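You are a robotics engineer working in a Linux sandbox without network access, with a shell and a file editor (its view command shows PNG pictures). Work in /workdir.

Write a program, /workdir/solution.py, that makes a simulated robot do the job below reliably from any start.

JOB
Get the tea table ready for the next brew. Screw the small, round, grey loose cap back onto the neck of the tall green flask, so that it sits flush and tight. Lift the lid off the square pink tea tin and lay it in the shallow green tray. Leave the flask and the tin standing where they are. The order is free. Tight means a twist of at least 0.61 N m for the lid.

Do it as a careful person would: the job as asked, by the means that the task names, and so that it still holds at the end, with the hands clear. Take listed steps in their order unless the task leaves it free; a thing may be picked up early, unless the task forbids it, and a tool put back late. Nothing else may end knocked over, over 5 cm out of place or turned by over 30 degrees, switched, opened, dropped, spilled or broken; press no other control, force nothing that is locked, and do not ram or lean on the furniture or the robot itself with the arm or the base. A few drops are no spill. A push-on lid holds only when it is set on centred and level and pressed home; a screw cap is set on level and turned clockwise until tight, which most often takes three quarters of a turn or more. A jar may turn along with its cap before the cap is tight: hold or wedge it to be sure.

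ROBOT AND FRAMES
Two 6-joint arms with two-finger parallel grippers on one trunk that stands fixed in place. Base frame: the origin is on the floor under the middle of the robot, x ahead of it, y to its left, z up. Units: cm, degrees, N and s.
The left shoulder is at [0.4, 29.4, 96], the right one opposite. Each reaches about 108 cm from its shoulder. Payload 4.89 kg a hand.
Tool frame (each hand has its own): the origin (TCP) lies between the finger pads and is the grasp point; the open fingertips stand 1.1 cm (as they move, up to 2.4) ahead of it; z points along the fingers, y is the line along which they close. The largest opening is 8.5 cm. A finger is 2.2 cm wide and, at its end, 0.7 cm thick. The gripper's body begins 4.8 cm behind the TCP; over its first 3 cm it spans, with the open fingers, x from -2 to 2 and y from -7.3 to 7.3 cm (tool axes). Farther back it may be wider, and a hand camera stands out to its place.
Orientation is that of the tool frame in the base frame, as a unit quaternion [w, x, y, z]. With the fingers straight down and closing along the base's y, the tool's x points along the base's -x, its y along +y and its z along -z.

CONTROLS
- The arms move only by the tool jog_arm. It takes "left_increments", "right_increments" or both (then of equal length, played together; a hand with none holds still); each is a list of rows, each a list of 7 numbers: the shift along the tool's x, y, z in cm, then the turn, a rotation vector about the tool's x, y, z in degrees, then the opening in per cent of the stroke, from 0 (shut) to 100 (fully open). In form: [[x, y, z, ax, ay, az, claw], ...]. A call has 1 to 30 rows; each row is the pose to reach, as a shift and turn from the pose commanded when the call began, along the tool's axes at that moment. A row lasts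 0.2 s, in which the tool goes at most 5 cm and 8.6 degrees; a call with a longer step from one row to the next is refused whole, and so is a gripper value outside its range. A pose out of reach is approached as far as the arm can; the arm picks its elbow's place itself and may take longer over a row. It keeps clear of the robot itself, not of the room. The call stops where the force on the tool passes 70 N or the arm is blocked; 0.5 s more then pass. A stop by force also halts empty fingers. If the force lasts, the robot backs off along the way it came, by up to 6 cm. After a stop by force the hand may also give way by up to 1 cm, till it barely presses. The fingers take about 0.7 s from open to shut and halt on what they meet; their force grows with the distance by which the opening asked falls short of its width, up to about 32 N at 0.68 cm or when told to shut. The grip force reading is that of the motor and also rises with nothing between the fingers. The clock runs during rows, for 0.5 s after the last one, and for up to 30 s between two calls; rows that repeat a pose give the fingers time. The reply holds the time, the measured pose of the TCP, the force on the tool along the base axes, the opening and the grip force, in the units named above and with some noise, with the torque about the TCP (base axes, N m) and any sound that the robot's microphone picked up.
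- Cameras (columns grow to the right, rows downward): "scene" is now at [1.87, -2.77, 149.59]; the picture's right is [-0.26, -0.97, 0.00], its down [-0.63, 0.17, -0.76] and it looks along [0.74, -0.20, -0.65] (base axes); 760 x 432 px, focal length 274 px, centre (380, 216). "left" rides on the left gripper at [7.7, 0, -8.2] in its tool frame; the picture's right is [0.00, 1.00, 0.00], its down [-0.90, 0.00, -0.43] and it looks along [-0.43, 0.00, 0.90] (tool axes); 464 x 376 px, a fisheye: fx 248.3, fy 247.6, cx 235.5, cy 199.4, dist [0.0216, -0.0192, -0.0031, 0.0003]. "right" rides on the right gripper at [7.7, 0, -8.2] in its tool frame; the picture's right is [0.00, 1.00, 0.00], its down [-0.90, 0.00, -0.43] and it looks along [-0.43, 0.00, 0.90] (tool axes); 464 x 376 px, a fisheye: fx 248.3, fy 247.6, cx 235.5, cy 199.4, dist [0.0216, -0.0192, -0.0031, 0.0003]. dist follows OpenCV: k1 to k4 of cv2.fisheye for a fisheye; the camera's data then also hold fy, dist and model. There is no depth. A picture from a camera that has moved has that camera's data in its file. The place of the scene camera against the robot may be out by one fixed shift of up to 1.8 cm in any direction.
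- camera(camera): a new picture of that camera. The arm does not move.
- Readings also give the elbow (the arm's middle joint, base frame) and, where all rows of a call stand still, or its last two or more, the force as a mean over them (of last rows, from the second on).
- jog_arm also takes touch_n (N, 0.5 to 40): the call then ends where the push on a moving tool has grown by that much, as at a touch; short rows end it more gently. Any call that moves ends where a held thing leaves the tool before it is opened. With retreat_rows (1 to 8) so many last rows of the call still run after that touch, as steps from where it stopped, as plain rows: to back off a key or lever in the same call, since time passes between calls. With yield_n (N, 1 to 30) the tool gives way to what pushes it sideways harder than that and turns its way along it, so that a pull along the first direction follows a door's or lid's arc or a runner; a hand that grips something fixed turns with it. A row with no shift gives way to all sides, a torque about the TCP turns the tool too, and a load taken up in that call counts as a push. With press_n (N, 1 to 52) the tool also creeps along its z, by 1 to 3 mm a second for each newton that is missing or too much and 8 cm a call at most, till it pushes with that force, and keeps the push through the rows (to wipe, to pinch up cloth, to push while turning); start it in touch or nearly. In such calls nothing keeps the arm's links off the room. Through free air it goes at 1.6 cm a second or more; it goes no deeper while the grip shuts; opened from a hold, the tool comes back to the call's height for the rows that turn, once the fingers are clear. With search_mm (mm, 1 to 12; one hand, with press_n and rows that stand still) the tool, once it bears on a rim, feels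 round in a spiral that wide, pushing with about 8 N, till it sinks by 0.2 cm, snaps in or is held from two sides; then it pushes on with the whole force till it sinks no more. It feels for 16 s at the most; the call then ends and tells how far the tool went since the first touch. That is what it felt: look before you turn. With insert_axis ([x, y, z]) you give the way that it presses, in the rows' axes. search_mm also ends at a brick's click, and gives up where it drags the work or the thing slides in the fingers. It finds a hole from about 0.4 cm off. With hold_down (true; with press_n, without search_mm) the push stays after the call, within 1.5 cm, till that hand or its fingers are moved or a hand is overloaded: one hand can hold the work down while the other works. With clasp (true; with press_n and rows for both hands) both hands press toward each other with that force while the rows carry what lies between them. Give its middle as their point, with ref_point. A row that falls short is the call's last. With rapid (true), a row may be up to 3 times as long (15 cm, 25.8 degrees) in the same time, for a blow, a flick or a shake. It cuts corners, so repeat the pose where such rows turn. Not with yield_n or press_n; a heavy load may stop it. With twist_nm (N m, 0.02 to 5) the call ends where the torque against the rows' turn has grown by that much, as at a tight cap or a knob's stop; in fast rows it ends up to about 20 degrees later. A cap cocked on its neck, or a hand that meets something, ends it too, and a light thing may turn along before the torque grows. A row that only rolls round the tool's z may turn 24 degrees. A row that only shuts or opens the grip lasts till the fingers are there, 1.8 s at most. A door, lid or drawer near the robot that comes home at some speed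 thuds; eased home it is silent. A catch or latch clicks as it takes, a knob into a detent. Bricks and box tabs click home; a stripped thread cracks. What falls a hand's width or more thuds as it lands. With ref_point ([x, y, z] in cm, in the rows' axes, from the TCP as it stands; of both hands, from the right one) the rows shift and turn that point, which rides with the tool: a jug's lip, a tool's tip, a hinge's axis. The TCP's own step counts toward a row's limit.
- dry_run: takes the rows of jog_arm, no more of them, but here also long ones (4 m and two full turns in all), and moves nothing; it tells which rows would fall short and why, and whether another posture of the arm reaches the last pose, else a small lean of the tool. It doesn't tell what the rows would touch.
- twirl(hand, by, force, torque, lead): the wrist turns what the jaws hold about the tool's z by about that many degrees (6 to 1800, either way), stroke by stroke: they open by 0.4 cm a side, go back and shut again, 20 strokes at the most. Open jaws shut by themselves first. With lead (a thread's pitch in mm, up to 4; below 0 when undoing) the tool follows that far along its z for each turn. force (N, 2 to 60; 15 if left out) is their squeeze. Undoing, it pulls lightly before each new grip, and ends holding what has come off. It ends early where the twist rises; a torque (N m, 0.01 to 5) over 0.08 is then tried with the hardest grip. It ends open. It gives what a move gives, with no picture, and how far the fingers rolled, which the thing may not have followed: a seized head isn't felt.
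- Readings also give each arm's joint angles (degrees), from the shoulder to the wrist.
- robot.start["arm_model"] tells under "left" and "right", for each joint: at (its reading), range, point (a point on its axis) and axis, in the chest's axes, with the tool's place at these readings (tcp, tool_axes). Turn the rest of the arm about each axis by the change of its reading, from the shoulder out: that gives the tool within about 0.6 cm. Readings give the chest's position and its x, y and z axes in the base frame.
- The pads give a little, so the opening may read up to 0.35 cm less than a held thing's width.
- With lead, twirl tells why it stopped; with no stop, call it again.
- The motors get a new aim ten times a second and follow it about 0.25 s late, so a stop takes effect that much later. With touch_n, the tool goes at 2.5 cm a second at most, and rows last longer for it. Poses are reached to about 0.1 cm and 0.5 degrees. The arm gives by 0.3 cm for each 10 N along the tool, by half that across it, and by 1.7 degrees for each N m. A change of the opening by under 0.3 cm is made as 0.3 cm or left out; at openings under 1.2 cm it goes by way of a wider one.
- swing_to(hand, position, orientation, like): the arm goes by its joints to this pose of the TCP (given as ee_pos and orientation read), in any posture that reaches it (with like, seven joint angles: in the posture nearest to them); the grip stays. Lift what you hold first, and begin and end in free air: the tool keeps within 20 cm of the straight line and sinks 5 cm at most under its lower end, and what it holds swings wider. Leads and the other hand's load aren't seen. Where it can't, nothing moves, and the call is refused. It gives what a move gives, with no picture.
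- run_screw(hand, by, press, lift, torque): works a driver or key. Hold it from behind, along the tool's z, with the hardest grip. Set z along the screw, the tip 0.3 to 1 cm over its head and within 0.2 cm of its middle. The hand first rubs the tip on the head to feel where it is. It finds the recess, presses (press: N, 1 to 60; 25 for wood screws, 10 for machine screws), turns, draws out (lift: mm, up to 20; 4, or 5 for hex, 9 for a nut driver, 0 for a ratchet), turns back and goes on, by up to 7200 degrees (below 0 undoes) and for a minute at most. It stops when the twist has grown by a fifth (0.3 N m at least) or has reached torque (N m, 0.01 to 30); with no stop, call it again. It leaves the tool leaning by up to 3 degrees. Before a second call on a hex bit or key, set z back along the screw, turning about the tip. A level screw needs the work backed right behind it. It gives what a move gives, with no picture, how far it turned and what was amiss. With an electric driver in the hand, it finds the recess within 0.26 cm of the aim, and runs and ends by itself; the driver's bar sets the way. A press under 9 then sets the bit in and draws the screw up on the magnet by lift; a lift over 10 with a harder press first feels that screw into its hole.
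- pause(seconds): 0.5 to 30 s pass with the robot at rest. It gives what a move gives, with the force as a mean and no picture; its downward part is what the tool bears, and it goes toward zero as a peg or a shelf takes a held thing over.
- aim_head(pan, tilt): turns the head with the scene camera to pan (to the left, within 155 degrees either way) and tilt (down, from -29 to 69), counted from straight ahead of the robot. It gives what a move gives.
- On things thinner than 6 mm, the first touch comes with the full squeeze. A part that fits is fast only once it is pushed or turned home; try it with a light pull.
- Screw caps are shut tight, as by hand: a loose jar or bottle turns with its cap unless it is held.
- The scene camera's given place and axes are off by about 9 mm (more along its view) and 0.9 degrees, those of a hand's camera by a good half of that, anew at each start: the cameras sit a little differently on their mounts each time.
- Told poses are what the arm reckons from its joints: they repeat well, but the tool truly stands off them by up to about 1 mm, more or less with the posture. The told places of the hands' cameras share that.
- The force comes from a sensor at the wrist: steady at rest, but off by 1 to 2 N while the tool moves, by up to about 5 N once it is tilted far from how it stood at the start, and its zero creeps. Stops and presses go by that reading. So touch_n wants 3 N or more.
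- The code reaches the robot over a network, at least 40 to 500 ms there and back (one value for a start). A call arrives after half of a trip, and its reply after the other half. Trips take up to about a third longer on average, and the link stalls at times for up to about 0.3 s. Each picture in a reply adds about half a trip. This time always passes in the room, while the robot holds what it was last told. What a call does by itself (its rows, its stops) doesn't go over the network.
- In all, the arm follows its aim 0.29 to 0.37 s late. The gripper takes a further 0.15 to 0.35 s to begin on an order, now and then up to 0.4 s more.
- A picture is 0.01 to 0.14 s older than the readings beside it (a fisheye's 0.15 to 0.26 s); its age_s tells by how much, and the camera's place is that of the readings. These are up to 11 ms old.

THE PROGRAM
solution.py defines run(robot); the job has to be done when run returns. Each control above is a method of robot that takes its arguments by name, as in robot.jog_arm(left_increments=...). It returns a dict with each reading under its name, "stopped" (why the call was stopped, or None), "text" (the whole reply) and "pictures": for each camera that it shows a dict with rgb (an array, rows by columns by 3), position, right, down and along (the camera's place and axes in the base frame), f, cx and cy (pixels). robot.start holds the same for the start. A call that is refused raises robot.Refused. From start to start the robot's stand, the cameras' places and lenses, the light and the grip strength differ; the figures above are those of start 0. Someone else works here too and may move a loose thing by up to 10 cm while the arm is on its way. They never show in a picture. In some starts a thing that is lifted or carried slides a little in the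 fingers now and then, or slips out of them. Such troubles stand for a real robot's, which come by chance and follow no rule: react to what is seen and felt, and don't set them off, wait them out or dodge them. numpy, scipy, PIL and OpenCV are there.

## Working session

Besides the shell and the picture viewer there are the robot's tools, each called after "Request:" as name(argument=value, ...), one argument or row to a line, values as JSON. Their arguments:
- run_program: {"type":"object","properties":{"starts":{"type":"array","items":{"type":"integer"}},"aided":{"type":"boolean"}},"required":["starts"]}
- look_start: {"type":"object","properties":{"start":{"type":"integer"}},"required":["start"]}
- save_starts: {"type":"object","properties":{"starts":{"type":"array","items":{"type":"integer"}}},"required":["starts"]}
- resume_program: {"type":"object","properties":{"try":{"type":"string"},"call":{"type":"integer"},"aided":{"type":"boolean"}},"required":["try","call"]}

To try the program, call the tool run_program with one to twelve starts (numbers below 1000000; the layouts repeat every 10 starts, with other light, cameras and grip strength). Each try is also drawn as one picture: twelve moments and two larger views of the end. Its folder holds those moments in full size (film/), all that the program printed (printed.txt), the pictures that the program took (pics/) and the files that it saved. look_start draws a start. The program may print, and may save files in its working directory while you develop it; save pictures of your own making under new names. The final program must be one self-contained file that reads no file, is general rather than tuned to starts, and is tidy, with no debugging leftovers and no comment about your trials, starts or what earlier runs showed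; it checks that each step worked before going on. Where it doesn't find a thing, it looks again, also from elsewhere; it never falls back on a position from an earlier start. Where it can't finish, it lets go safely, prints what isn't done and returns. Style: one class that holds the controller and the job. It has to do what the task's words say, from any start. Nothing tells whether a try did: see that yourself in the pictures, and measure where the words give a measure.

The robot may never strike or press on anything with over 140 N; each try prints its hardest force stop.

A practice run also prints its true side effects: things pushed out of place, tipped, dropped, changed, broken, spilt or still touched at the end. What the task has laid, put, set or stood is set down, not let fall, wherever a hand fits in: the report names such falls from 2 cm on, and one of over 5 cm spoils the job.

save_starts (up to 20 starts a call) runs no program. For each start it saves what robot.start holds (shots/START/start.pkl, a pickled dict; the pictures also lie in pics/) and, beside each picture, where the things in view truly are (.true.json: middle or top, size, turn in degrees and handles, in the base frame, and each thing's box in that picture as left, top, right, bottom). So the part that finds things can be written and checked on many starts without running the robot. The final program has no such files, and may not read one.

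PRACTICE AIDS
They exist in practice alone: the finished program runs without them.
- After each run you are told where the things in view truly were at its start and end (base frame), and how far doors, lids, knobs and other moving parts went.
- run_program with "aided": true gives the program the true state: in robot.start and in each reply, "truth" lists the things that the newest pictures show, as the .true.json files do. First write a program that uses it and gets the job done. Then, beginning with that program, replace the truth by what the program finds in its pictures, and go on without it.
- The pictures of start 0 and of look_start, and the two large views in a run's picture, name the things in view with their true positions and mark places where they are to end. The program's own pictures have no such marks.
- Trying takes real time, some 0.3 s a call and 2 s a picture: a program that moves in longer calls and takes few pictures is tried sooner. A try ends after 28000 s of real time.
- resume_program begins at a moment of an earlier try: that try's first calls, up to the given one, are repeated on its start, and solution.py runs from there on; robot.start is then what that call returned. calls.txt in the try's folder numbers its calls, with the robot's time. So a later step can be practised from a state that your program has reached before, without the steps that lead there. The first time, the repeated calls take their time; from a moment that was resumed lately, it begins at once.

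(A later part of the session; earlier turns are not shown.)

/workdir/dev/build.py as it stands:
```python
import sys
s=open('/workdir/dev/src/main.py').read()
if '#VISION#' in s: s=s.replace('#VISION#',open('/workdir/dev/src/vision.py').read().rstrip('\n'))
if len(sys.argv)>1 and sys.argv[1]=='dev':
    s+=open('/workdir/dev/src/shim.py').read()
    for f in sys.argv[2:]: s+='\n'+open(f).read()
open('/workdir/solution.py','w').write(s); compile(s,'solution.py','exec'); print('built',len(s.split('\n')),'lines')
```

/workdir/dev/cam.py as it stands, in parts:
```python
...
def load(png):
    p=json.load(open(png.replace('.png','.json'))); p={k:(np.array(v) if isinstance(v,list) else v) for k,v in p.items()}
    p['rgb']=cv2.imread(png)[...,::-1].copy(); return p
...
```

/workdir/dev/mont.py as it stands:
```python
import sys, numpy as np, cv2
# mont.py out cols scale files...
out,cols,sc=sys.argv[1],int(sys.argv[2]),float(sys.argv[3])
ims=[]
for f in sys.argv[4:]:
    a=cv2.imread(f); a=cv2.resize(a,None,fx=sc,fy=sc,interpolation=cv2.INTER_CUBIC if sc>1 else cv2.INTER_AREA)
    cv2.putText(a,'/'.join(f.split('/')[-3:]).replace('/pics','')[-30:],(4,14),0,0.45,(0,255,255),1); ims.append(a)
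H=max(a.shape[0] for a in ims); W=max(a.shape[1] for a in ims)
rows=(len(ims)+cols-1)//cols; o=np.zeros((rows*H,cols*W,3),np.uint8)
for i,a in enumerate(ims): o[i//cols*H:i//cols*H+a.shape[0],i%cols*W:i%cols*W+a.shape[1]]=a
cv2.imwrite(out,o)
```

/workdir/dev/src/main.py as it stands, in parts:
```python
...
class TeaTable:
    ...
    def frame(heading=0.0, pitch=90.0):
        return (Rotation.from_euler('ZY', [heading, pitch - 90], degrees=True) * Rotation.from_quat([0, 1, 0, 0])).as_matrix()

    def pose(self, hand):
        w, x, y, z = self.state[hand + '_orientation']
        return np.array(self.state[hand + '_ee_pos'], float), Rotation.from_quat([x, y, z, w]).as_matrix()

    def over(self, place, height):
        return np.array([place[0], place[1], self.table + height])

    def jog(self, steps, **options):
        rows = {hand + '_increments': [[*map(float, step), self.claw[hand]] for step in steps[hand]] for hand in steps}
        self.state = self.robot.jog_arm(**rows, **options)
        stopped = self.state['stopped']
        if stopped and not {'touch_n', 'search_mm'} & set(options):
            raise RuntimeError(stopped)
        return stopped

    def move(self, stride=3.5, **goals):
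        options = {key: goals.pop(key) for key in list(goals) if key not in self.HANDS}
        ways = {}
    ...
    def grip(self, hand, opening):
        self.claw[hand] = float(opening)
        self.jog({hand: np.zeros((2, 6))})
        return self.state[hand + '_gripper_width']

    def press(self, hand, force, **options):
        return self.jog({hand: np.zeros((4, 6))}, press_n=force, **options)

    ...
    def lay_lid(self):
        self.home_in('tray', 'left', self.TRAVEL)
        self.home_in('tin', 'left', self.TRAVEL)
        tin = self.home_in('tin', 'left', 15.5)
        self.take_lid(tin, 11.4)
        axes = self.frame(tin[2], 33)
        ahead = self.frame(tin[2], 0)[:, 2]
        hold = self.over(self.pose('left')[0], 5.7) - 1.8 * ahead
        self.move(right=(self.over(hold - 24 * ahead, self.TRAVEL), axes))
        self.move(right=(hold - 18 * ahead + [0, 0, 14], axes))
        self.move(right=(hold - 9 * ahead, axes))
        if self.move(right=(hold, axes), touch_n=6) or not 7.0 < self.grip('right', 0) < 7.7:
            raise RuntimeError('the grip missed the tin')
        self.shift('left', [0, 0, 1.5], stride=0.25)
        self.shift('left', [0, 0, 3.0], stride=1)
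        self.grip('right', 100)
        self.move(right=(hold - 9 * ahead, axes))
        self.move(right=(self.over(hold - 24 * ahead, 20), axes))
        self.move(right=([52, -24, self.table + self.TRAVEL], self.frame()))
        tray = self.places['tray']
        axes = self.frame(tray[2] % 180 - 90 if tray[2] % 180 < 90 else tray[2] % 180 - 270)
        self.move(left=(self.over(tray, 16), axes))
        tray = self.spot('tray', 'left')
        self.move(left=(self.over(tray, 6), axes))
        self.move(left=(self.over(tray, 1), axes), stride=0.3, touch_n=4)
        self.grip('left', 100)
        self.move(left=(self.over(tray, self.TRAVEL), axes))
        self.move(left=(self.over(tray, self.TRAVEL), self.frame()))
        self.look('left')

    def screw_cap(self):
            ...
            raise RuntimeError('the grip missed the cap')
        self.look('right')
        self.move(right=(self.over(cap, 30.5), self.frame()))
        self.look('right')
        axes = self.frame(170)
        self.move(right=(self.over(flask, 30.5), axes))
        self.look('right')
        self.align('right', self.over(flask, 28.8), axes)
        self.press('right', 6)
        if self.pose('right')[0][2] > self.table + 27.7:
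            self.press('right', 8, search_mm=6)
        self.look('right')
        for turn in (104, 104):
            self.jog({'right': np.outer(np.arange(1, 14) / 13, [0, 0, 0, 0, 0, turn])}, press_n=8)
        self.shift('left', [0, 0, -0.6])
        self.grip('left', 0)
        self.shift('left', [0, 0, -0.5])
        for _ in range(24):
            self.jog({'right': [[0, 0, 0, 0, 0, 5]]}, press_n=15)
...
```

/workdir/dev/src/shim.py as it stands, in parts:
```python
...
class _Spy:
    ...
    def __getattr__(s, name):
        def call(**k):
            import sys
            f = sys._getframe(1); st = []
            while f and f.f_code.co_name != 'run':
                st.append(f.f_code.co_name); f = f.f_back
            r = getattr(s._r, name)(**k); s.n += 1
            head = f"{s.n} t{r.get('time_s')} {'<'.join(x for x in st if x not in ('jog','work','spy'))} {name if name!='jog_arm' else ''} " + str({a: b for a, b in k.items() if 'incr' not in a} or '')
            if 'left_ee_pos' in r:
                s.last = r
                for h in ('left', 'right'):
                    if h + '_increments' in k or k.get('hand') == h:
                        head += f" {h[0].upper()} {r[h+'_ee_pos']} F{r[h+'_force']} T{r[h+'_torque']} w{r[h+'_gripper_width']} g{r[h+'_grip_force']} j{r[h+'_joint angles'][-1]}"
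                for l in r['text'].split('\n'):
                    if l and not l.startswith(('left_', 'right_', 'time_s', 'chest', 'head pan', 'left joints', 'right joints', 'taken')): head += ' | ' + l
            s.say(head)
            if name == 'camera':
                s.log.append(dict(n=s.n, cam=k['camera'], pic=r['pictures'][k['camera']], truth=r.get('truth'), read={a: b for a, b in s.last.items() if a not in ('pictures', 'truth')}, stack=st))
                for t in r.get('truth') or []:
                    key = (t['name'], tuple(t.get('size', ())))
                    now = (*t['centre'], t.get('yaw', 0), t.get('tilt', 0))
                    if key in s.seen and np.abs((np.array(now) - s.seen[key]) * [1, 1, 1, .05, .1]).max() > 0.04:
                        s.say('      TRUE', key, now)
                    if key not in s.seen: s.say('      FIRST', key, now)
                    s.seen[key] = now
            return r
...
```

View /workdir/runs/012_start0/film.png

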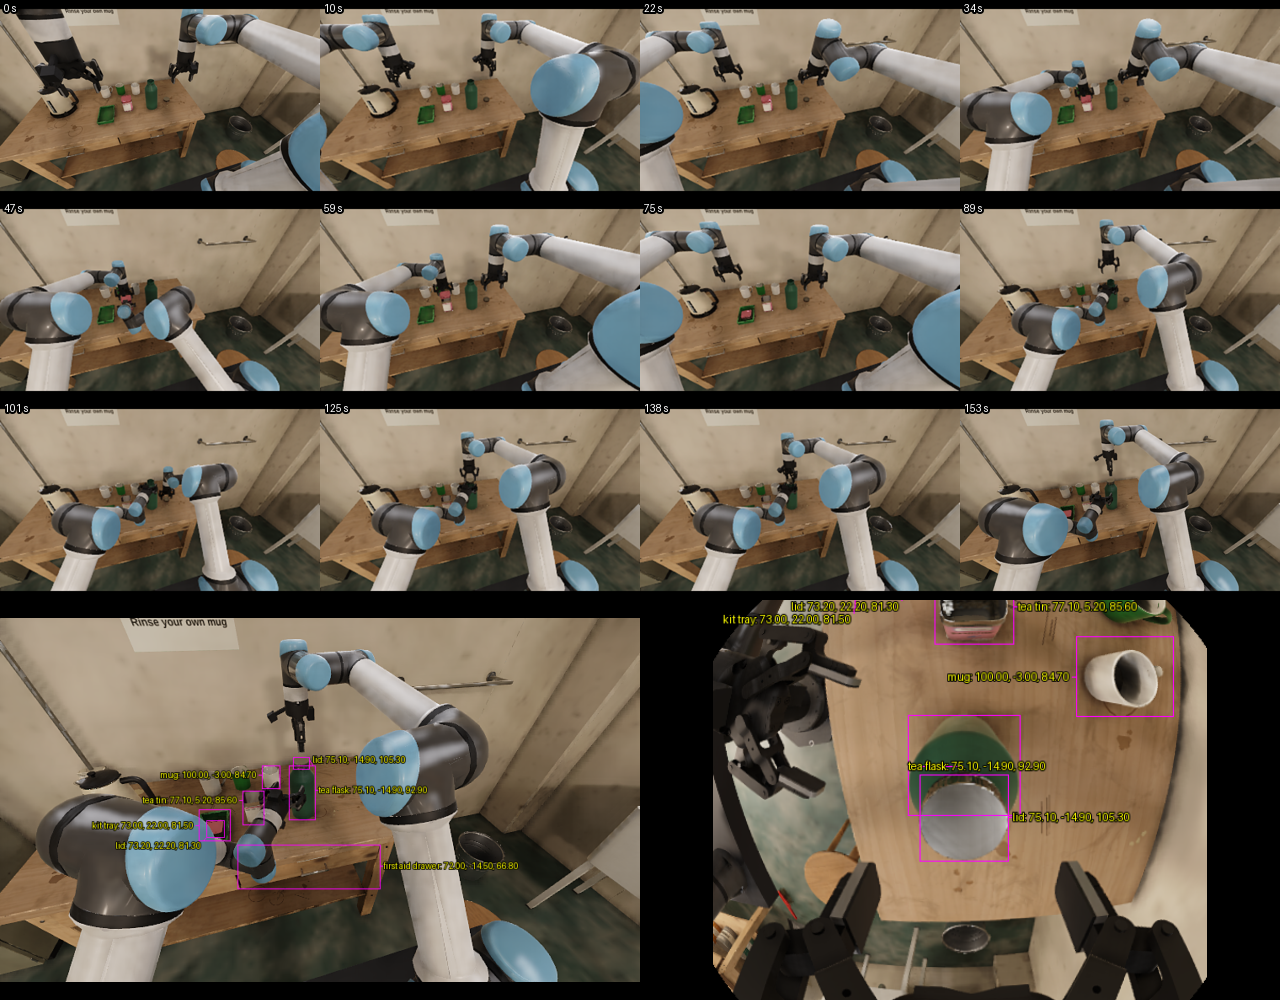

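```bash
cd /workdir && python - <<'EOF'
p='dev/src/main.py'; s=open(p).read()
s=s.replace("""        self.move(right=(self.over(hold - 24 * ahead, self.TRAVEL), axes))
        self.move(right=(hold - 18 * ahead + [0, 0, 14], axes))
""","""        self.move(right=([52, -22, self.table + 22], axes))
        self.move(right=(hold - 20 * ahead + [0, 0, 12], axes))
""")
s=s.replace("""        self.move(right=(self.over(hold - 24 * ahead, 20), axes))
""","""        self.move(right=(hold - 20 * ahead + [0, 0, 12], axes))
        self.move(right=([52, -22, self.table + 22], axes))
""")
s=s.replace("""            raise RuntimeError(stopped)
        return stopped
""","""            raise RuntimeError(stopped)
        if 'out of reach' in self.state['text']:
            raise RuntimeError('a pose is out of reach')
        return stopped
""")
s=s.replace("""        self.press('right', 6)
        if self.pose""","""        self.press('right', 6)
        self.press('right', 6)
        if self.pose""")
open(p,'w').write(s)
p='dev/src/shim.py'; s=open(p).read()
s=s.replace("""                    key = (t['name'], tuple(t.get('size', ())))
""","""                    key = (t['name'], tuple(t.get('size', ())))
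                    if t['name'] == 'mug': key = ('mug', round(t.get('yaw', 0) / 20))
""")
s=s.replace("""if key not in s.seen: s.say""","""if key not in s.seen and t['name'] in ('lid', 'tea flask', 'tea tin', 'kit tray'): s.say""")
open(p,'w').write(s)
EOF
python dev/build.py dev
cat > dev/summary.py <<'EOF'
import sys,glob,re,pickle,numpy as np
for d in sorted(sum([glob.glob(f'/workdir/runs/{a}*') for a in sys.argv[1:]],[])):
    try: L=open(d+'/trace.txt').read().split('\n')
    except: print(d,'no trace'); continue
    print('==',d.split('/')[-1], open(d+'/printed.txt').read().strip()[:300])
    for i,l in enumerate(L):
        if ' | ' in l:
            extra=l.split(' | ',1)[1]
            if 'force on the tool changed' in extra and 'heard' not in extra: continue
            if extra=='heard: pop': continue
            print('   ',l.split(' ')[0],l.split(' ')[2],extra[:200])
EOF
```

```text
built 494 lines
```

Request:
run_program(
  starts=[2,4,5,6,7,8,9,10],
  aided=true,
)

```text
start 2: the program ran to its end; ended at 161 s after 93 calls; force stops 0; side effects: none; picture: runs/013_start2/film.png
truly, at the start (base frame, cm): tea flask middle [75.0, -10.0, 92.9], turned 0.0 degrees; tea tin middle [77.0, 10.0, 85.6], turned 0.0 degrees
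truly, at the end (base frame, cm): tea flask middle [75.0, -10.0, 92.9], turned 0.0 degrees; tea tin middle [77.0, 10.1, 85.6], turned 0.0 degrees; lid middle [75.0, -10.0, 105.3], turned -89.0 degrees; first aid drawer middle [72.0, -9.5, 66.8], slid to 0.0 (shut 0.0, open 31.2); lid middle [73.0, 26.8, 81.3], turned -90.0 degrees; kit tray middle [73.0, 27.0, 81.5], turned 0.0 degrees; mug middle [100.0, 2.0, 84.7], turned 20.0 degrees
truly, parts that move: kettle lid turns from 0 (shut) to 82 (open) degrees: -0 at the start, -0 to -0 on the way, -0 at the end; kettle switch turns from 0 (shut) to 14 (open) degrees: 0 at the start, 0 to 0 on the way, 0 at the end; first aid drawer slides from 0 (shut) to 312 (open) mm: 0 at the start, 0 to 0 on the way, 0 at the end; tea drawer slides from 0 (shut) to 312 (open) mm: 0 at the start, 0 to 0 on the way, 0 at the end

start 4: the program ran to its end; ended at 181 s after 94 calls; force stops 0; side effects: none; picture: runs/013_start4/film.png
truly, at the start (base frame, cm): tea flask middle [70.0, -10.0, 92.9], turned 0.0 degrees; tea tin middle [72.0, 10.0, 85.6], turned 0.0 degrees
truly, at the end (base frame, cm): tea flask middle [70.0, -10.2, 92.9], turned -1.0 degrees; tea tin middle [72.1, 9.9, 85.6], turned 0.0 degrees; lid middle [70.0, -10.2, 105.3], turned -100.0 degrees; first aid drawer middle [67.0, -9.5, 66.8], slid to 0.0 (shut 0.0, open 31.2); lid middle [68.0, 26.8, 81.3], turned -90.0 degrees; kit tray middle [68.0, 27.0, 81.5], turned 0.0 degrees; mug middle [95.0, 2.0, 84.7], turned 20.0 degrees
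truly, parts that move: kettle lid turns from 0 (shut) to 82 (open) degrees: -0 at the start, -0 to -0 on the way, -0 at the end; kettle switch turns from 0 (shut) to 14 (open) degrees: 0 at the start, 0 to 0 on the way, 0 at the end; first aid drawer slides from 0 (shut) to 312 (open) mm: 0 at the start, 0 to 0 on the way, 0 at the end; tea drawer slides from 0 (shut) to 312 (open) mm: 0 at the start, 0 to 0 on the way, 0 at the end

start 5: the program ran to its end; ended at 73 s after 40 calls; force stops 0; side effects: none; picture: runs/013_start5/film.png
truly, at the start (base frame, cm): tea flask middle [75.0, -10.0, 92.9], turned 0.0 degrees; tea tin middle [77.0, 10.0, 85.6], turned 0.0 degrees; lid middle [77.0, 10.0, 90.7], turned 0.0 degrees
truly, at the end (base frame, cm): tea flask middle [75.0, -10.0, 92.9], turned 0.0 degrees; tea tin middle [77.0, 10.0, 85.6], turned 0.0 degrees; lid middle [69.4, 23.4, 83.2], turned 180.0 degrees; kit tray middle [73.0, 27.0, 81.5], turned 0.0 degrees; mug middle [101.0, 28.0, 84.7], turned -60.0 degrees; kettle switch middle [78.3, 56.3, 83.8], turned to 0.0 degrees (shut 0.0, open 14.0); mug middle [103.0, 15.0, 84.7], turned -20.0 degrees; kettle middle [88.0, 58.7, 91.4], turned -90.0 degrees; tea drawer middle [72.0, 49.5, 66.8], slid to 0.0 (shut 0.0, open 31.2); mug middle [100.0, 2.0, 84.7], turned 20.0 degrees; kettle lid middle [88.1, 61.5, 101.5], turned to -0.0 degrees (shut 0.0, open 82.0); kettle base middle [88.0, 61.8, 81.1], turned -90.0 degrees; lid middle [80.0, -25.0, 80.9], turned 0.0 degrees
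truly, parts that move: kettle lid turns from 0 (shut) to 82 (open) degrees: -0 at the start, -0 to -0 on the way, -0 at the end; kettle switch turns from 0 (shut) to 14 (open) degrees: 0 at the start, 0 to 0 on the way, 0 at the end; first aid drawer slides from 0 (shut) to 312 (open) mm: 0 at the start, 0 to 0 on the way, 0 at the end; tea drawer slides from 0 (shut) to 312 (open) mm: 0 at the start, 0 to 0 on the way, 0 at the end
not done: stopped in row 13 (left hand): the held thing left the tool; the commanded pose is now the measured one

start 6: the program ran to its end; ended at 152 s after 95 calls; force stops 0; side effects: none; picture: runs/013_start6/film.png
truly, at the start (base frame, cm): tea flask middle [75.0, -15.0, 92.9], turned 0.0 degrees; tea tin middle [77.0, 5.0, 85.6], turned 0.0 degrees
truly, at the end (base frame, cm): tea flask middle [75.0, -15.1, 92.9], turned -1.0 degrees; tea tin middle [77.0, 5.0, 85.6], turned 0.0 degrees; lid middle [75.0, -15.1, 105.3], turned -90.0 degrees; first aid drawer middle [72.0, -14.5, 66.8], slid to 0.0 (shut 0.0, open 31.2); lid middle [72.9, 22.0, 81.3], turned -89.0 degrees; kit tray middle [73.0, 22.0, 81.5], turned 0.0 degrees; mug middle [100.0, -3.0, 84.7], turned 20.0 degrees
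truly, parts that move: kettle lid turns from 0 (shut) to 82 (open) degrees: -0 at the start, -0 to -0 on the way, -0 at the end; kettle switch turns from 0 (shut) to 14 (open) degrees: 0 at the start, 0 to 0 on the way, 0 at the end; first aid drawer slides from 0 (shut) to 312 (open) mm: 0 at the start, 0 to 0 on the way, 0 at the end; tea drawer slides from 0 (shut) to 312 (open) mm: 0 at the start, 0 to 0 on the way, 0 at the end

start 7: the program ran to its end; ended at 75 s after 42 calls; force stops 0; side effects: tea tin/cap is still touched; picture: runs/013_start7/film.png
truly, at the start (base frame, cm): tea flask middle [70.0, -10.0, 92.9], turned 0.0 degrees; tea tin middle [72.0, 10.0, 85.6], turned 0.0 degrees; lid middle [75.0, -25.0, 80.9], turned 0.0 degrees
truly, at the end (base frame, cm): tea flask middle [70.0, -10.0, 92.9], turned 0.0 degrees; tea tin middle [72.1, 10.0, 85.6], turned 0.0 degrees; lid middle [68.1, 27.1, 95.4], turned -90.0 degrees; kit tray middle [68.0, 27.0, 81.5], turned 0.0 degrees; mug middle [96.0, 28.0, 84.7], turned -60.0 degrees; kettle switch middle [73.3, 56.3, 83.8], turned to 0.0 degrees (shut 0.0, open 14.0); mug middle [98.0, 15.0, 84.7], turned -20.0 degrees; kettle middle [83.0, 58.7, 91.4], turned -90.0 degrees; tea drawer middle [67.0, 49.5, 66.8], slid to 0.0 (shut 0.0, open 31.2); kettle lid middle [83.1, 61.5, 101.5], turned to -0.0 degrees (shut 0.0, open 82.0); mug middle [95.0, 2.0, 84.7], turned 20.0 degrees; lid middle [75.0, -25.0, 80.9], turned 0.0 degrees; kettle base middle [83.0, 61.8, 81.1], turned -90.0 degrees
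truly, parts that move: kettle lid turns from 0 (shut) to 82 (open) degrees: -0 at the start, -0 to -0 on the way, -0 at the end; kettle switch turns from 0 (shut) to 14 (open) degrees: 0 at the start, 0 to 0 on the way, 0 at the end; first aid drawer slides from 0 (shut) to 312 (open) mm: 0 at the start, 0 to 0 on the way, 0 at the end; tea drawer slides from 0 (shut) to 312 (open) mm: 0 at the start, 0 to 0 on the way, 0 at the end
not done: the tray is not in sight

start 8: the program ran to its end; ended at 65 s after 41 calls; force stops 0; side effects: tea tin/cap is still touched; picture: runs/013_start8/film.png
truly, at the start (base frame, cm): tea flask middle [75.0, -10.0, 92.9], turned 0.0 degrees; tea tin middle [77.0, 10.0, 85.6], turned 0.0 degrees; lid middle [77.0, 10.0, 90.7], turned 0.0 degrees
truly, at the end (base frame, cm): tea flask middle [75.0, -10.0, 92.9], turned 0.0 degrees; tea tin middle [77.0, 9.9, 85.6], turned 0.0 degrees; lid middle [72.7, 26.9, 95.0], turned -90.0 degrees; kit tray middle [73.0, 27.0, 81.5], turned 0.0 degrees; mug middle [101.0, 28.0, 84.7], turned -60.0 degrees; kettle switch middle [78.3, 56.3, 83.8], turned to 0.0 degrees (shut 0.0, open 14.0); mug middle [103.0, 15.0, 84.7], turned -20.0 degrees; kettle middle [88.0, 58.7, 91.4], turned -90.0 degrees; tea drawer middle [72.0, 49.5, 66.8], slid to 0.0 (shut 0.0, open 31.2); mug middle [100.0, 2.0, 84.7], turned 20.0 degrees; kettle base middle [88.0, 61.8, 81.1], turned -90.0 degrees; lid middle [80.0, -25.0, 80.9], turned 0.0 degrees
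truly, parts that move: kettle lid turns from 0 (shut) to 82 (open) degrees: -0 at the start, -0 to -0 on the way, -0 at the end; kettle switch turns from 0 (shut) to 14 (open) degrees: 0 at the start, 0 to 0 on the way, 0 at the end; first aid drawer slides from 0 (shut) to 312 (open) mm: 0 at the start, 0 to 0 on the way, 0 at the end; tea drawer slides from 0 (shut) to 312 (open) mm: 0 at the start, 0 to 0 on the way, 0 at the end
not done: the tray is not in sight

start 9: the program ran to its end; ended at 69 s after 41 calls; force stops 0; side effects: none; picture: runs/013_start9/film.png
truly, at the start (base frame, cm): tea flask middle [75.0, -15.0, 92.9], turned 0.0 degrees; tea tin middle [77.0, 5.0, 85.6], turned 0.0 degrees
truly, at the end (base frame, cm): tea flask middle [75.0, -15.0, 92.9], turned 0.0 degrees; tea tin middle [77.0, 5.0, 85.6], turned 0.0 degrees; lid middle [73.7, 19.3, 82.9], turned -81.0 degrees; kit tray middle [73.0, 22.0, 81.5], turned 0.0 degrees; mug middle [101.0, 23.0, 84.7], turned -60.0 degrees; mug middle [103.0, 10.0, 84.7], turned -20.0 degrees; kettle switch middle [78.3, 51.3, 83.8], turned to 0.0 degrees (shut 0.0, open 14.0); mug middle [100.0, -3.0, 84.7], turned 20.0 degrees; tea drawer middle [72.0, 44.5, 66.8], slid to 0.0 (shut 0.0, open 31.2); kettle middle [88.0, 53.7, 91.4], turned -90.0 degrees; kettle lid middle [88.1, 56.5, 101.5], turned to -0.0 degrees (shut 0.0, open 82.0); lid middle [80.0, -30.0, 80.9], turned 0.0 degrees; kettle base middle [88.0, 56.8, 81.1], turned -90.0 degrees; first aid drawer middle [72.0, -14.5, 66.8], slid to 0.0 (shut 0.0, open 31.2)
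truly, parts that move: kettle lid turns from 0 (shut) to 82 (open) degrees: -0 at the start, -0 to -0 on the way, -0 at the end; kettle switch turns from 0 (shut) to 14 (open) degrees: 0 at the start, 0 to 0 on the way, 0 at the end; first aid drawer slides from 0 (shut) to 312 (open) mm: 0 at the start, 0 to 0 on the way, 0 at the end; tea drawer slides from 0 (shut) to 312 (open) mm: 0 at the start, 0 to 0 on the way, 0 at the end
not done: stopped in row 11 (left hand): the held thing left the tool; the commanded pose is now the measured one

start 10: the program ran to its end; ended at 65 s after 40 calls; force stops 0; side effects: tea tin/cap is still touched; picture: runs/013_start10/film.png
truly, at the start (base frame, cm): tea flask middle [75.0, -15.0, 92.9], turned 0.0 degrees; tea tin middle [77.0, 5.0, 85.6], turned 0.0 degrees
truly, at the end (base frame, cm): tea flask middle [75.0, -15.0, 92.9], turned 0.0 degrees; tea tin middle [77.0, 5.1, 85.6], turned 0.0 degrees; lid middle [73.1, 22.3, 95.3], turned -90.0 degrees; kit tray middle [73.0, 22.0, 81.5], turned 0.0 degrees; mug middle [101.0, 23.0, 84.7], turned -60.0 degrees; kettle switch middle [78.3, 51.3, 83.8], turned to 0.0 degrees (shut 0.0, open 14.0); mug middle [103.0, 10.0, 84.7], turned -20.0 degrees; kettle middle [88.0, 53.7, 91.4], turned -90.0 degrees; tea drawer middle [72.0, 44.5, 66.8], slid to 0.0 (shut 0.0, open 31.2); kettle lid middle [88.1, 56.5, 101.5], turned to -0.0 degrees (shut 0.0, open 82.0); mug middle [100.0, -3.0, 84.7], turned 20.0 degrees; kettle base middle [88.0, 56.8, 81.1], turned -90.0 degrees; lid middle [80.0, -30.0, 80.9], turned 0.0 degrees
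truly, parts that move: kettle lid turns from 0 (shut) to 82 (open) degrees: -0 at the start, -0 to -0 on the way, -0 at the end; kettle switch turns from 0 (shut) to 14 (open) degrees: 0 at the start, 0 to 0 on the way, 0 at the end; first aid drawer slides from 0 (shut) to 312 (open) mm: 0 at the start, 0 to 0 on the way, 0 at the end; tea drawer slides from 0 (shut) to 312 (open) mm: 0 at the start, 0 to 0 on the way, 0 at the end
not done: the tray is not in sight
```

```bash
cd /workdir; for s in 5 9; do echo "== $s"; tail -n 22 runs/013_start$s/trace.txt | cut -c1-330; done; for s in 4 7 8 10; do echo == $s; grep -E "TRUE \('lid|search \['tray" runs/013_start$s/trace.txt | cut -c1-200; done; for s in 7 8 10; do ls runs/013_start$s/pics/*.png | tail -n 3 | head -1; done > /tmp/l; for s in 5 9; do ls runs/013_start$s/pics/*left.png | tail -n 1; done >> /tmp/l; python dev/mont.py m.png 3 0.9 $(cat /tmp/l)
```

```text
== 5
     search ['tin', 14, 0.0] [[76.66, 9.76, 0.0], 0.9800000190734863]
     fit ['tin', 0.0] [[77.12, 9.89, -0.54], 0.99]
22 t32.9 move<align<take_lid<lay_lid   L [77.15, 9.88, 93.39] F[-0.3, -0.1, 0.7] T[0.02, -0.05, 0.0] w8.53 g0.0 j14.4
23 t34.2 move<align<take_lid<lay_lid   L [77.13, 9.87, 93.39] F[0.6, 0.4, 0.5] T[-0.05, 0.09, 0.0] w8.53 g0.0 j13.6
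24 t36.7 move<take_lid<lay_lid  {'touch_n': 4} L [77.12, 9.93, 91.3] F[0.1, -0.4, 0.4] T[0.05, 0.01, 0.01] w8.53 g0.0 j13.7
25 t38.9 grip<take_lid<lay_lid   L [77.11, 9.94, 91.33] F[0.0, -0.2, 0.5] T[0.03, -0.01, 0.0] w8.17 g31.4 j13.7
26 t41.0 move<lay_lid   R [52.01, -22.0, 102.03] F[-1.1, 0.4, 1.3] T[-0.07, 0.08, -0.02] w8.53 g0.1 j7.9
27 t44.1 move<lay_lid   R [55.42, 10.13, 97.69] F[-1.5, 0.0, 0.9] T[-0.04, -0.01, 0.01] w8.53 g0.0 j32.1
28 t46.1 move<lay_lid   R [66.37, 10.07, 85.64] F[-1.5, 0.4, 0.8] T[-0.07, 0.01, -0.01] w8.53 g0.0 j25.5
29 t50.7 move<lay_lid  {'touch_n': 6} R [75.27, 9.96, 85.67] F[-1.7, 0.5, 1.1] T[-0.07, 0.0, -0.04] w8.53 g0.1 j21.8
30 t53.0 grip<lay_lid   R [75.25, 9.93, 85.68] F[-1.9, -0.4, 1.2] T[-0.07, 0.03, -0.06] w7.35 g31.6 j21.9
31 t55.5 move<shift<lay_lid   L [77.1, 9.95, 92.82] F[-0.1, -0.4, -0.3] T[0.06, -0.02, -0.03] w8.17 g31.9 j13.7 | heard: pop
32 t57.3 move<shift<lay_lid   L [77.1, 9.92, 95.8] F[-0.1, 0.1, -0.7] T[-0.01, -0.02, -0.03] w8.17 g31.5 j13.7
33 t59.0 grip<lay_lid   R [75.25, 9.94, 85.68] F[-1.3, 1.0, 1.0] T[-0.1, 0.03, -0.1] w8.53 g0.0 j21.8
34 t60.6 move<lay_lid   R [66.33, 10.05, 85.65] F[-1.1, 0.9, 1.3] T[-0.1, 0.1, -0.08] w8.53 g0.0 j25.6
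35 t62.7 move<lay_lid   R [55.31, 10.1, 97.61] F[-0.9, 0.5, 0.7] T[-0.07, 0.04, -0.04] w8.53 g0.0 j31.9
36 t65.8 move<lay_lid   R [51.94, -21.87, 101.81] F[-2.1, 1.0, 1.0] T[-0.11, -0.01, -0.11] w8.53 g0.0 j8.3
37 t68.6 move<lay_lid   R [51.96, -24.1, 113.06] F[0.0, 0.4, -0.6] T[-0.05, 0.02, -0.01] w8.53 g0.0 j5.6
38 t72.1 move<lay_lid   L [73.12, 26.18, 95.8] F[0.0, -0.2, 0.3] T[0.03, -0.02, 0.0] w3.09 g0.5 j-84.7 | heard: thud | stopped in row 13 (left hand): the held thing left the tool; the commanded pose is now the measured one
39 tNone look camera {'camera': 'left'}
      TRUE ('lid', (8.2, 8.2, 1.8)) (69.4, 23.4, 83.2, 180.0, 30)
40 tNone look camera {'camera': 'right'}
== 9
     fit ['tin', 0.0] [[77.08, 5.06, -0.65], 0.98]
22 t30.6 move<align<take_lid<lay_lid   L [77.12, 5.04, 93.24] F[0.3, 0.6, 0.5] T[-0.09, 0.05, 0.0] w8.52 g0.0 j17.3
23 t31.8 move<align<take_lid<lay_lid   L [77.12, 5.15, 93.25] F[0.4, 0.8, 0.4] T[-0.11, 0.04, 0.0] w8.52 g0.2 j17.2
24 t33.0 move<align<take_lid<lay_lid   L [77.04, 5.06, 93.27] F[0.2, 0.0, 0.1] T[-0.01, 0.03, 0.0] w8.52 g0.1 j16.7
25 t35.4 move<take_lid<lay_lid  {'touch_n': 4} L [77.08, 5.01, 91.3] F[0.1, 0.5, 0.6] T[-0.08, 0.02, -0.01] w8.52 g0.1 j17.2
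26 t37.6 grip<take_lid<lay_lid   L [77.09, 4.99, 91.35] F[0.7, 0.5, 3.6] T[-0.08, 0.09, 0.0] w8.16 g32.6 j17.2
27 t39.5 move<lay_lid   R [52.09, -21.98, 101.94] F[-2.1, 2.9, -1.0] T[-0.25, -0.32, -0.36] w8.52 g0.0 j8.1
28 t42.1 move<lay_lid   R [55.21, 5.31, 97.56] F[-2.6, 2.1, -0.6] T[-0.19, -0.32, -0.28] w8.52 g0.1 j29.3
29 t44.1 move<lay_lid   R [66.35, 5.2, 85.63] F[-2.8, 2.8, -0.9] T[-0.23, -0.36, -0.36] w8.52 g0.0 j23.0
30 t48.6 move<lay_lid  {'touch_n': 6} R [75.29, 5.0, 85.62] F[-2.4, 2.9, -0.8] T[-0.26, -0.34, -0.38] w8.52 g0.1 j19.4
31 t50.9 grip<lay_lid   R [75.27, 5.01, 85.63] F[-2.4, 2.7, -1.4] T[-0.26, -0.41, -0.35] w7.36 g32.4 j19.4
32 t53.3 move<shift<lay_lid   L [77.08, 4.99, 92.82] F[0.2, 0.7, -0.3] T[-0.09, 0.04, -0.02] w8.16 g33.2 j17.2 | heard: pop
33 t55.1 move<shift<lay_lid   L [77.08, 5.0, 95.82] F[0.0, 0.4, -0.4] T[-0.06, 0.02, 0.0] w8.16 g32.6 j17.2
34 t56.7 grip<lay_lid   R [75.26, 5.01, 85.63] F[-2.2, 2.6, -0.9] T[-0.25, -0.3, -0.37] w8.52 g0.1 j19.5
35 t58.3 move<lay_lid   R [66.36, 5.06, 85.43] F[-2.2, 2.7, -0.9] T[-0.25, -0.3, -0.36] w8.52 g0.2 j22.7
36 t60.3 move<lay_lid   R [55.29, 5.26, 97.61] F[-2.1, 3.0, -1.6] T[-0.24, -0.39, -0.4] w8.52 g0.1 j29.0
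37 t62.8 move<lay_lid   R [51.97, -22.0, 101.79] F[-2.2, 3.0, -1.4] T[-0.27, -0.35, -0.39] w8.52 g0.0 j7.9
38 t65.6 move<lay_lid   R [52.01, -23.98, 112.91] F[0.1, -0.1, 0.0] T[-0.02, 0.01, 0.01] w8.52 g0.0 j6.1
39 t68.8 move<lay_lid   L [73.64, 19.2, 95.89] F[0.3, -0.1, -0.2] T[0.01, 0.05, -0.01] w0.64 g1.8 j-67.4 | heard: thud | stopped in row 11 (left hand): the held thing left the tool; the commanded pose is now the measured one
40 tNone look camera {'camera': 'left'}
      TRUE ('lid', (8.2, 8.2, 1.8)) (73.7, 19.3, 82.9, -81.0, 23)
41 tNone look camera {'camera': 'right'}
== 4
     search ['tray', 50] [[67.5, 27.0, 0.0], 0.949999988079071]
     search ['tray', 14, 0.0] [[68.0, 27.0, 0.0], 0.949999988079071]
      TRUE ('lid', (8.2, 8.2, 1.8)) (67.8, 26.9, 95.3, -90.0, 1)
     search ['tray', 14, 0.0] [[67.89, 27.37, 0.0], 0.6600000262260437]
      TRUE ('lid', (8.2, 8.2, 1.8)) (68.0, 26.8, 81.3, -90.0, 0)
      TRUE ('lid', (5.8, 5.8, 1.8)) (75.0, -25.1, 80.9, 0.0, 0)
      TRUE ('lid', (5.8, 5.8, 1.8)) (75.0, -25.0, 108.9, 0.0, 0)
      TRUE ('lid', (5.8, 5.8, 1.8)) (69.8, -10.1, 109.5, 170.0, 0)
      TRUE ('lid', (5.8, 5.8, 1.8)) (69.9, -10.1, 106.0, 170.0, 0)
      TRUE ('lid', (5.8, 5.8, 1.8)) (70.0, -10.2, 105.3, -101.0, 0)
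      TRUE ('lid', (5.8, 5.8, 1.8)) (70.0, -10.2, 105.3, -100.0, 0)
== 7
     search ['tray', 50] [[68.0, 27.0, 0.0], 0.949999988079071]
     search ['tray', 14, 0.0] [[68.0, 27.0, 0.0], 0.9700000286102295]
      TRUE ('lid', (8.2, 8.2, 1.8)) (68.1, 27.1, 95.4, -90.0, 0)
     search ['tray', 14, 0.0] [[68.02, 27.57, 0.0], 0.49000000953674316]
      TRUE ('lid', (8.2, 8.2, 1.8)) (68.1, 27.1, 95.4, -90.0, 1)
== 8
     search ['tray', 50] [[72.5, 27.0, 0.0], 0.8799999952316284]
     search ['tray', 14, 0.0] [[72.5, 27.0, 0.0], 0.9100000262260437]
      TRUE ('lid', (8.2, 8.2, 1.8)) (72.7, 26.9, 95.0, -90.0, 0)
     search ['tray', 14, 0.0] [[72.76, 27.41, 0.0], 0.49000000953674316]
== 10
     search ['tray', 50] [[73.0, 22.0, 0.0], 0.9399999976158142]
     search ['tray', 14, 0.0] [[73.0, 22.0, 0.0], 0.9800000190734863]
      TRUE ('lid', (8.2, 8.2, 1.8)) (73.1, 22.3, 95.3, -90.0, 0)
     search ['tray', 14, 0.0] [[73.11, 22.07, 0.0], 0.5]
```

View /workdir/m.png

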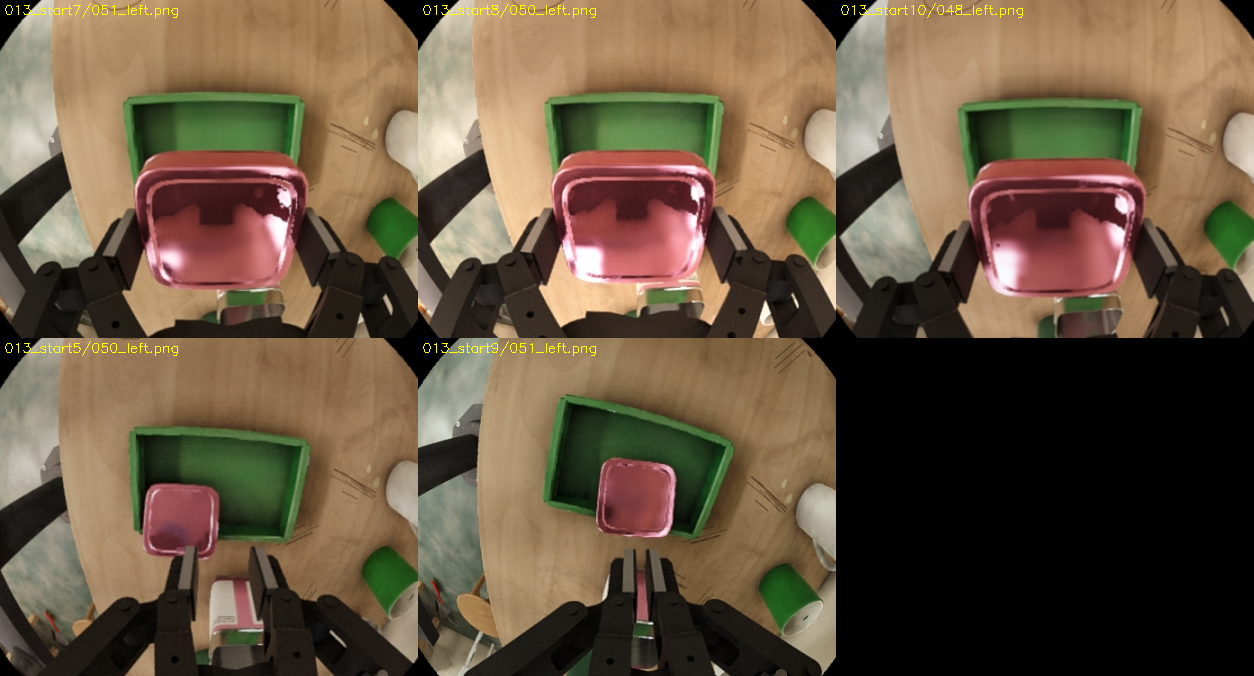

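```bash
cd /workdir; grep -n -A32 "grip<screw_cap   R" runs/013_start4/trace.txt | head -42 | cut -c1-210; python - <<'EOF'
import pickle
log=pickle.load(open('/workdir/runs/013_start5/log.pkl','rb'))
for t in log[-2]['truth']:
    if t['name'] in('lid','kit tray'): print(t)
EOF
ls runs/013_start4/pics/*right.png | tail -n 7 | head -n 6 > /tmp/l; python dev/mont.py m.png 3 0.9 $(cat /tmp/l)
```

```text
90:59 t124.6 grip<screw_cap   R [74.9, -25.13, 82.39] F[-0.6, 0.7, 2.2] T[0.0, 0.02, 0.03] w5.72 g27.5 j2.9
91-60 tNone look<screw_cap camera {'camera': 'right'}
92-      TRUE ('lid', (5.8, 5.8, 1.8)) (75.0, -25.1, 80.9, 0.0, 0)
93-61 t128.2 move<screw_cap   R [74.92, -24.99, 110.39] F[0.1, 0.5, -0.1] T[-0.07, 0.05, 0.0] w5.72 g27.4 j3.1
94-62 tNone look<screw_cap camera {'camera': 'right'}
95-      TRUE ('lid', (5.8, 5.8, 1.8)) (75.0, -25.0, 108.9, 0.0, 0)
96-63 t134.9 move<screw_cap   R [69.91, -10.12, 110.33] F[-0.5, -0.1, -0.4] T[0.0, -0.08, 0.0] w5.72 g27.7 j-154.4
97-64 tNone look<screw_cap camera {'camera': 'right'}
98-      TRUE ('lid', (5.8, 5.8, 1.8)) (69.8, -10.1, 109.5, 170.0, 0)
99-65 t136.8 move<align<screw_cap   R [69.81, -10.09, 108.66] F[0.3, 0.2, 0.3] T[-0.03, 0.05, 0.03] w5.72 g27.6 j-154.4
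100-66 t138.2 move<align<screw_cap   R [69.9, -10.17, 108.7] F[-0.5, 0.2, -0.2] T[-0.05, -0.07, 0.02] w5.72 g26.8 j-154.4
101-67 t140.0 press<screw_cap  {'press_n': 6} R [69.95, -10.15, 107.74] F[0.2, 0.5, -0.1] T[-0.09, 0.04, 0.03] w5.72 g27.1 j-154.4
102-68 t141.7 press<screw_cap  {'press_n': 6} R [69.96, -10.11, 106.85] F[0.6, 0.8, 0.5] T[-0.12, -0.07, 0.03] w5.72 g27.7 j-154.4
103-69 tNone look<screw_cap camera {'camera': 'right'}
104-      TRUE ('lid', (5.8, 5.8, 1.8)) (69.9, -10.1, 106.0, 170.0, 0)
105-70 t145.8 screw_cap  {'press_n': 8} R [69.96, -10.23, 106.28] F[2.8, 0.2, 5.0] T[-0.02, 0.11, 0.06] w5.72 g27.9 j-50.2
106-71 t149.4 screw_cap  {'press_n': 8} R [69.96, -10.15, 106.15] F[0.4, 1.8, 7.4] T[0.0, 0.13, 0.08] w5.72 g27.3 j53.9
107-72 t150.8 move<shift<screw_cap   L [69.81, -10.04, 102.07] F[3.5, -1.6, 28.2] T[0.06, 0.56, 0.3] w7.69 g22.8 j0.5
108-73 t152.2 grip<screw_cap   L [69.81, -10.04, 102.07] F[3.9, -1.8, 27.6] T[0.0, 0.43, 0.43] w7.69 g23.4 j0.5
109-74 t153.6 move<shift<screw_cap   L [69.82, -10.03, 102.06] F[2.6, -1.2, 38.4] T[0.07, 0.48, 0.13] w7.69 g23.1 j0.5
110-75 t154.8 screw_cap  {'press_n': 15} R [69.95, -10.11, 106.12] F[1.9, 3.4, 13.7] T[-0.24, 0.38, 0.08] w5.72 g27.7 j58.8
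111-76 t156.0 screw_cap  {'press_n': 15} R [69.95, -10.11, 106.12] F[1.2, 2.5, 13.2] T[-0.12, 0.17, 0.03] w5.72 g27.9 j63.7
112-77 t157.4 screw_cap  {'press_n': 15} R [69.95, -10.12, 106.11] F[3.2, 2.9, 14.6] T[-0.2, 0.0, 0.08] w5.72 g27.6 j68.5
113-78 t158.6 screw_cap  {'press_n': 15} R [69.94, -10.11, 106.11] F[4.1, 2.1, 14.0] T[-0.08, 0.23, 0.07] w5.72 g27.9 j73.9
114-79 t159.8 screw_cap  {'press_n': 15} R [69.96, -10.11, 106.1] F[0.1, 3.1, 15.2] T[-0.16, -0.04, 0.08] w5.72 g27.2 j78.6
115-80 t161.0 screw_cap  {'press_n': 15} R [69.96, -10.1, 106.09] F[1.2, 3.7, 14.3] T[-0.24, 0.02, 0.07] w5.72 g27.6 j83.6
116-81 t162.2 screw_cap  {'press_n': 15} R [69.96, -10.1, 106.09] F[2.6, 3.3, 14.6] T[-0.19, 0.33, 0.07] w5.72 g27.4 j88.7
117-82 t163.4 screw_cap  {'press_n': 15} R [69.95, -10.11, 106.08] F[2.9, 2.2, 16.0] T[-0.15, 0.33, 0.09] w5.72 g28.0 j93.5
118-83 t164.6 screw_cap  {'press_n': 15} R [69.95, -10.12, 106.07] F[3.9, 2.5, 14.5] T[-0.09, 0.24, 0.17] w5.72 g27.4 j98.7
119-84 t165.8 screw_cap  {'press_n': 15} R [69.96, -10.11, 106.07] F[3.1, 2.3, 15.1] T[-0.11, 0.15, 0.4] w5.72 g27.9 j103.2
120-85 t167.1 screw_cap  {'press_n': 15} R [69.97, -10.12, 106.06] F[4.2, 1.7, 13.0] T[0.14, 0.17, 0.56] w5.72 g27.4 j107.8
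121-86 t168.2 screw_cap  {'press_n': 15} R [69.98, -10.13, 106.05] F[3.6, 1.4, 14.9] T[-0.09, 0.06, 0.73] w5.72 g27.5 j112.5
122-87 t169.4 screw_cap  {'press_n': 15} R [69.98, -10.14, 106.04] F[3.4, 1.3, 15.3] T[-0.13, 0.02, 0.96] w5.72 g28.1 j117.2
--
126:89 t172.5 grip<screw_cap   R [70.02, -10.13, 106.0] F[-0.6, 0.3, 0.2] T[-0.06, -0.07, 0.02] w8.51 g0.1 j117.3
127-90 t174.3 move<shift<screw_cap   R [69.91, -10.19, 112.36] F[-0.3, 0.1, -0.3] T[-0.03, -0.03, 0.0] w8.51 g0.0 j118.8
128-91 t177.6 grip<screw_cap   L [69.75, -10.05, 102.14] F[0.6, -2.5, 2.9] T[0.11, 0.42, 0.42] w8.48 g0.2 j0.4
129-92 t179.5 move<shift<screw_cap   L [59.42, -4.29, 101.63] F[1.2, -3.2, 2.9] T[0.13, 0.42, 0.48] w8.48 g0.2 j0.5
130-93 tNone look<screw_cap camera {'camera': 'right'}
131-      TRUE ('lid', (5.8, 5.8, 1.8)) (70.0, -10.2, 105.3, -100.0, 0)
132-94 tNone look<screw_cap camera {'camera': 'left'}
{'name': 'lid', 'centre': [69.4, 23.4, 83.2], 'size': [8.2, 8.2, 1.8], 'yaw': 180.0, 'tilt': 30, 'foot_top_z': [80.4, 86.0]}
{'name': 'kit tray', 'centre': [73.0, 27.0, 81.5], 'size': [17.0, 11.0, 3.0], 'yaw': 0.0, 'tilt': 0, 'foot_top_z': [80.0, 83.0]}
{'name': 'lid', 'centre': [80.0, -25.0, 80.9], 'size': [5.8, 5.8, 1.8], 'yaw': 0.0, 'tilt': 0, 'foot_top_z': [80.0, 81.8]}
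```

View /workdir/m.png

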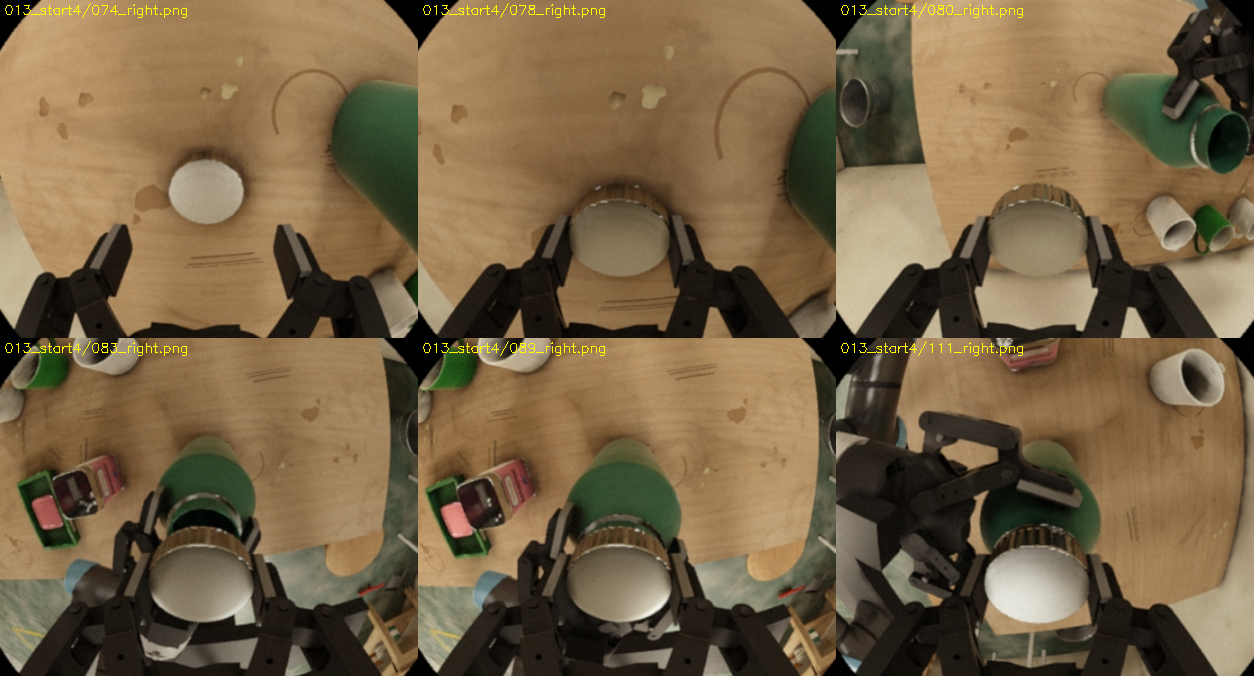

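```bash
cd /workdir && cat > dev/x1.py <<'EOF'
def experiment(s):
    th=s.robot.start['truth']; s.table=80.
    F=np.array([t for t in th if t['name']=='tea flask'][0]['centre'][:2]); C=F+[5,-15]
    def cap():
        t=[t for t in s.robot.camera(camera='right')['truth'] if t['name']=='lid' and t['size'][0]<7]
        p,R=s.pose('right')
        if t: print(np.round(R.T@(np.array(t[0]['centre'])-p),2),t[0]['yaw'],t[0]['tilt'],s.state['right_gripper_width'],s.state['time_s'],end='; ')
        return t[0] if t else None
    s.move(right=(s.over(C,33),s.frame()))
    t=cap(); C=np.array(t['centre'][:2])
    s.move(right=(s.over(C,8),s.frame())); t=cap(); C=np.array(t['centre'][:2])
    s.move(right=(s.over(C,2.45),s.frame())); s.grip('right',0); cap()
    try:
        for k in range(8):
            s.move(right=(s.over(C+[0,0],30 if k%2==0 else 8),s.frame())); cap()
    except RuntimeError as e:
        print(k,e,s.pose('right')[0]); s.robot.pause(seconds=2); print(cap())
EOF
python dev/build.py dev dev/x1.py
```

```text
built 512 lines
```

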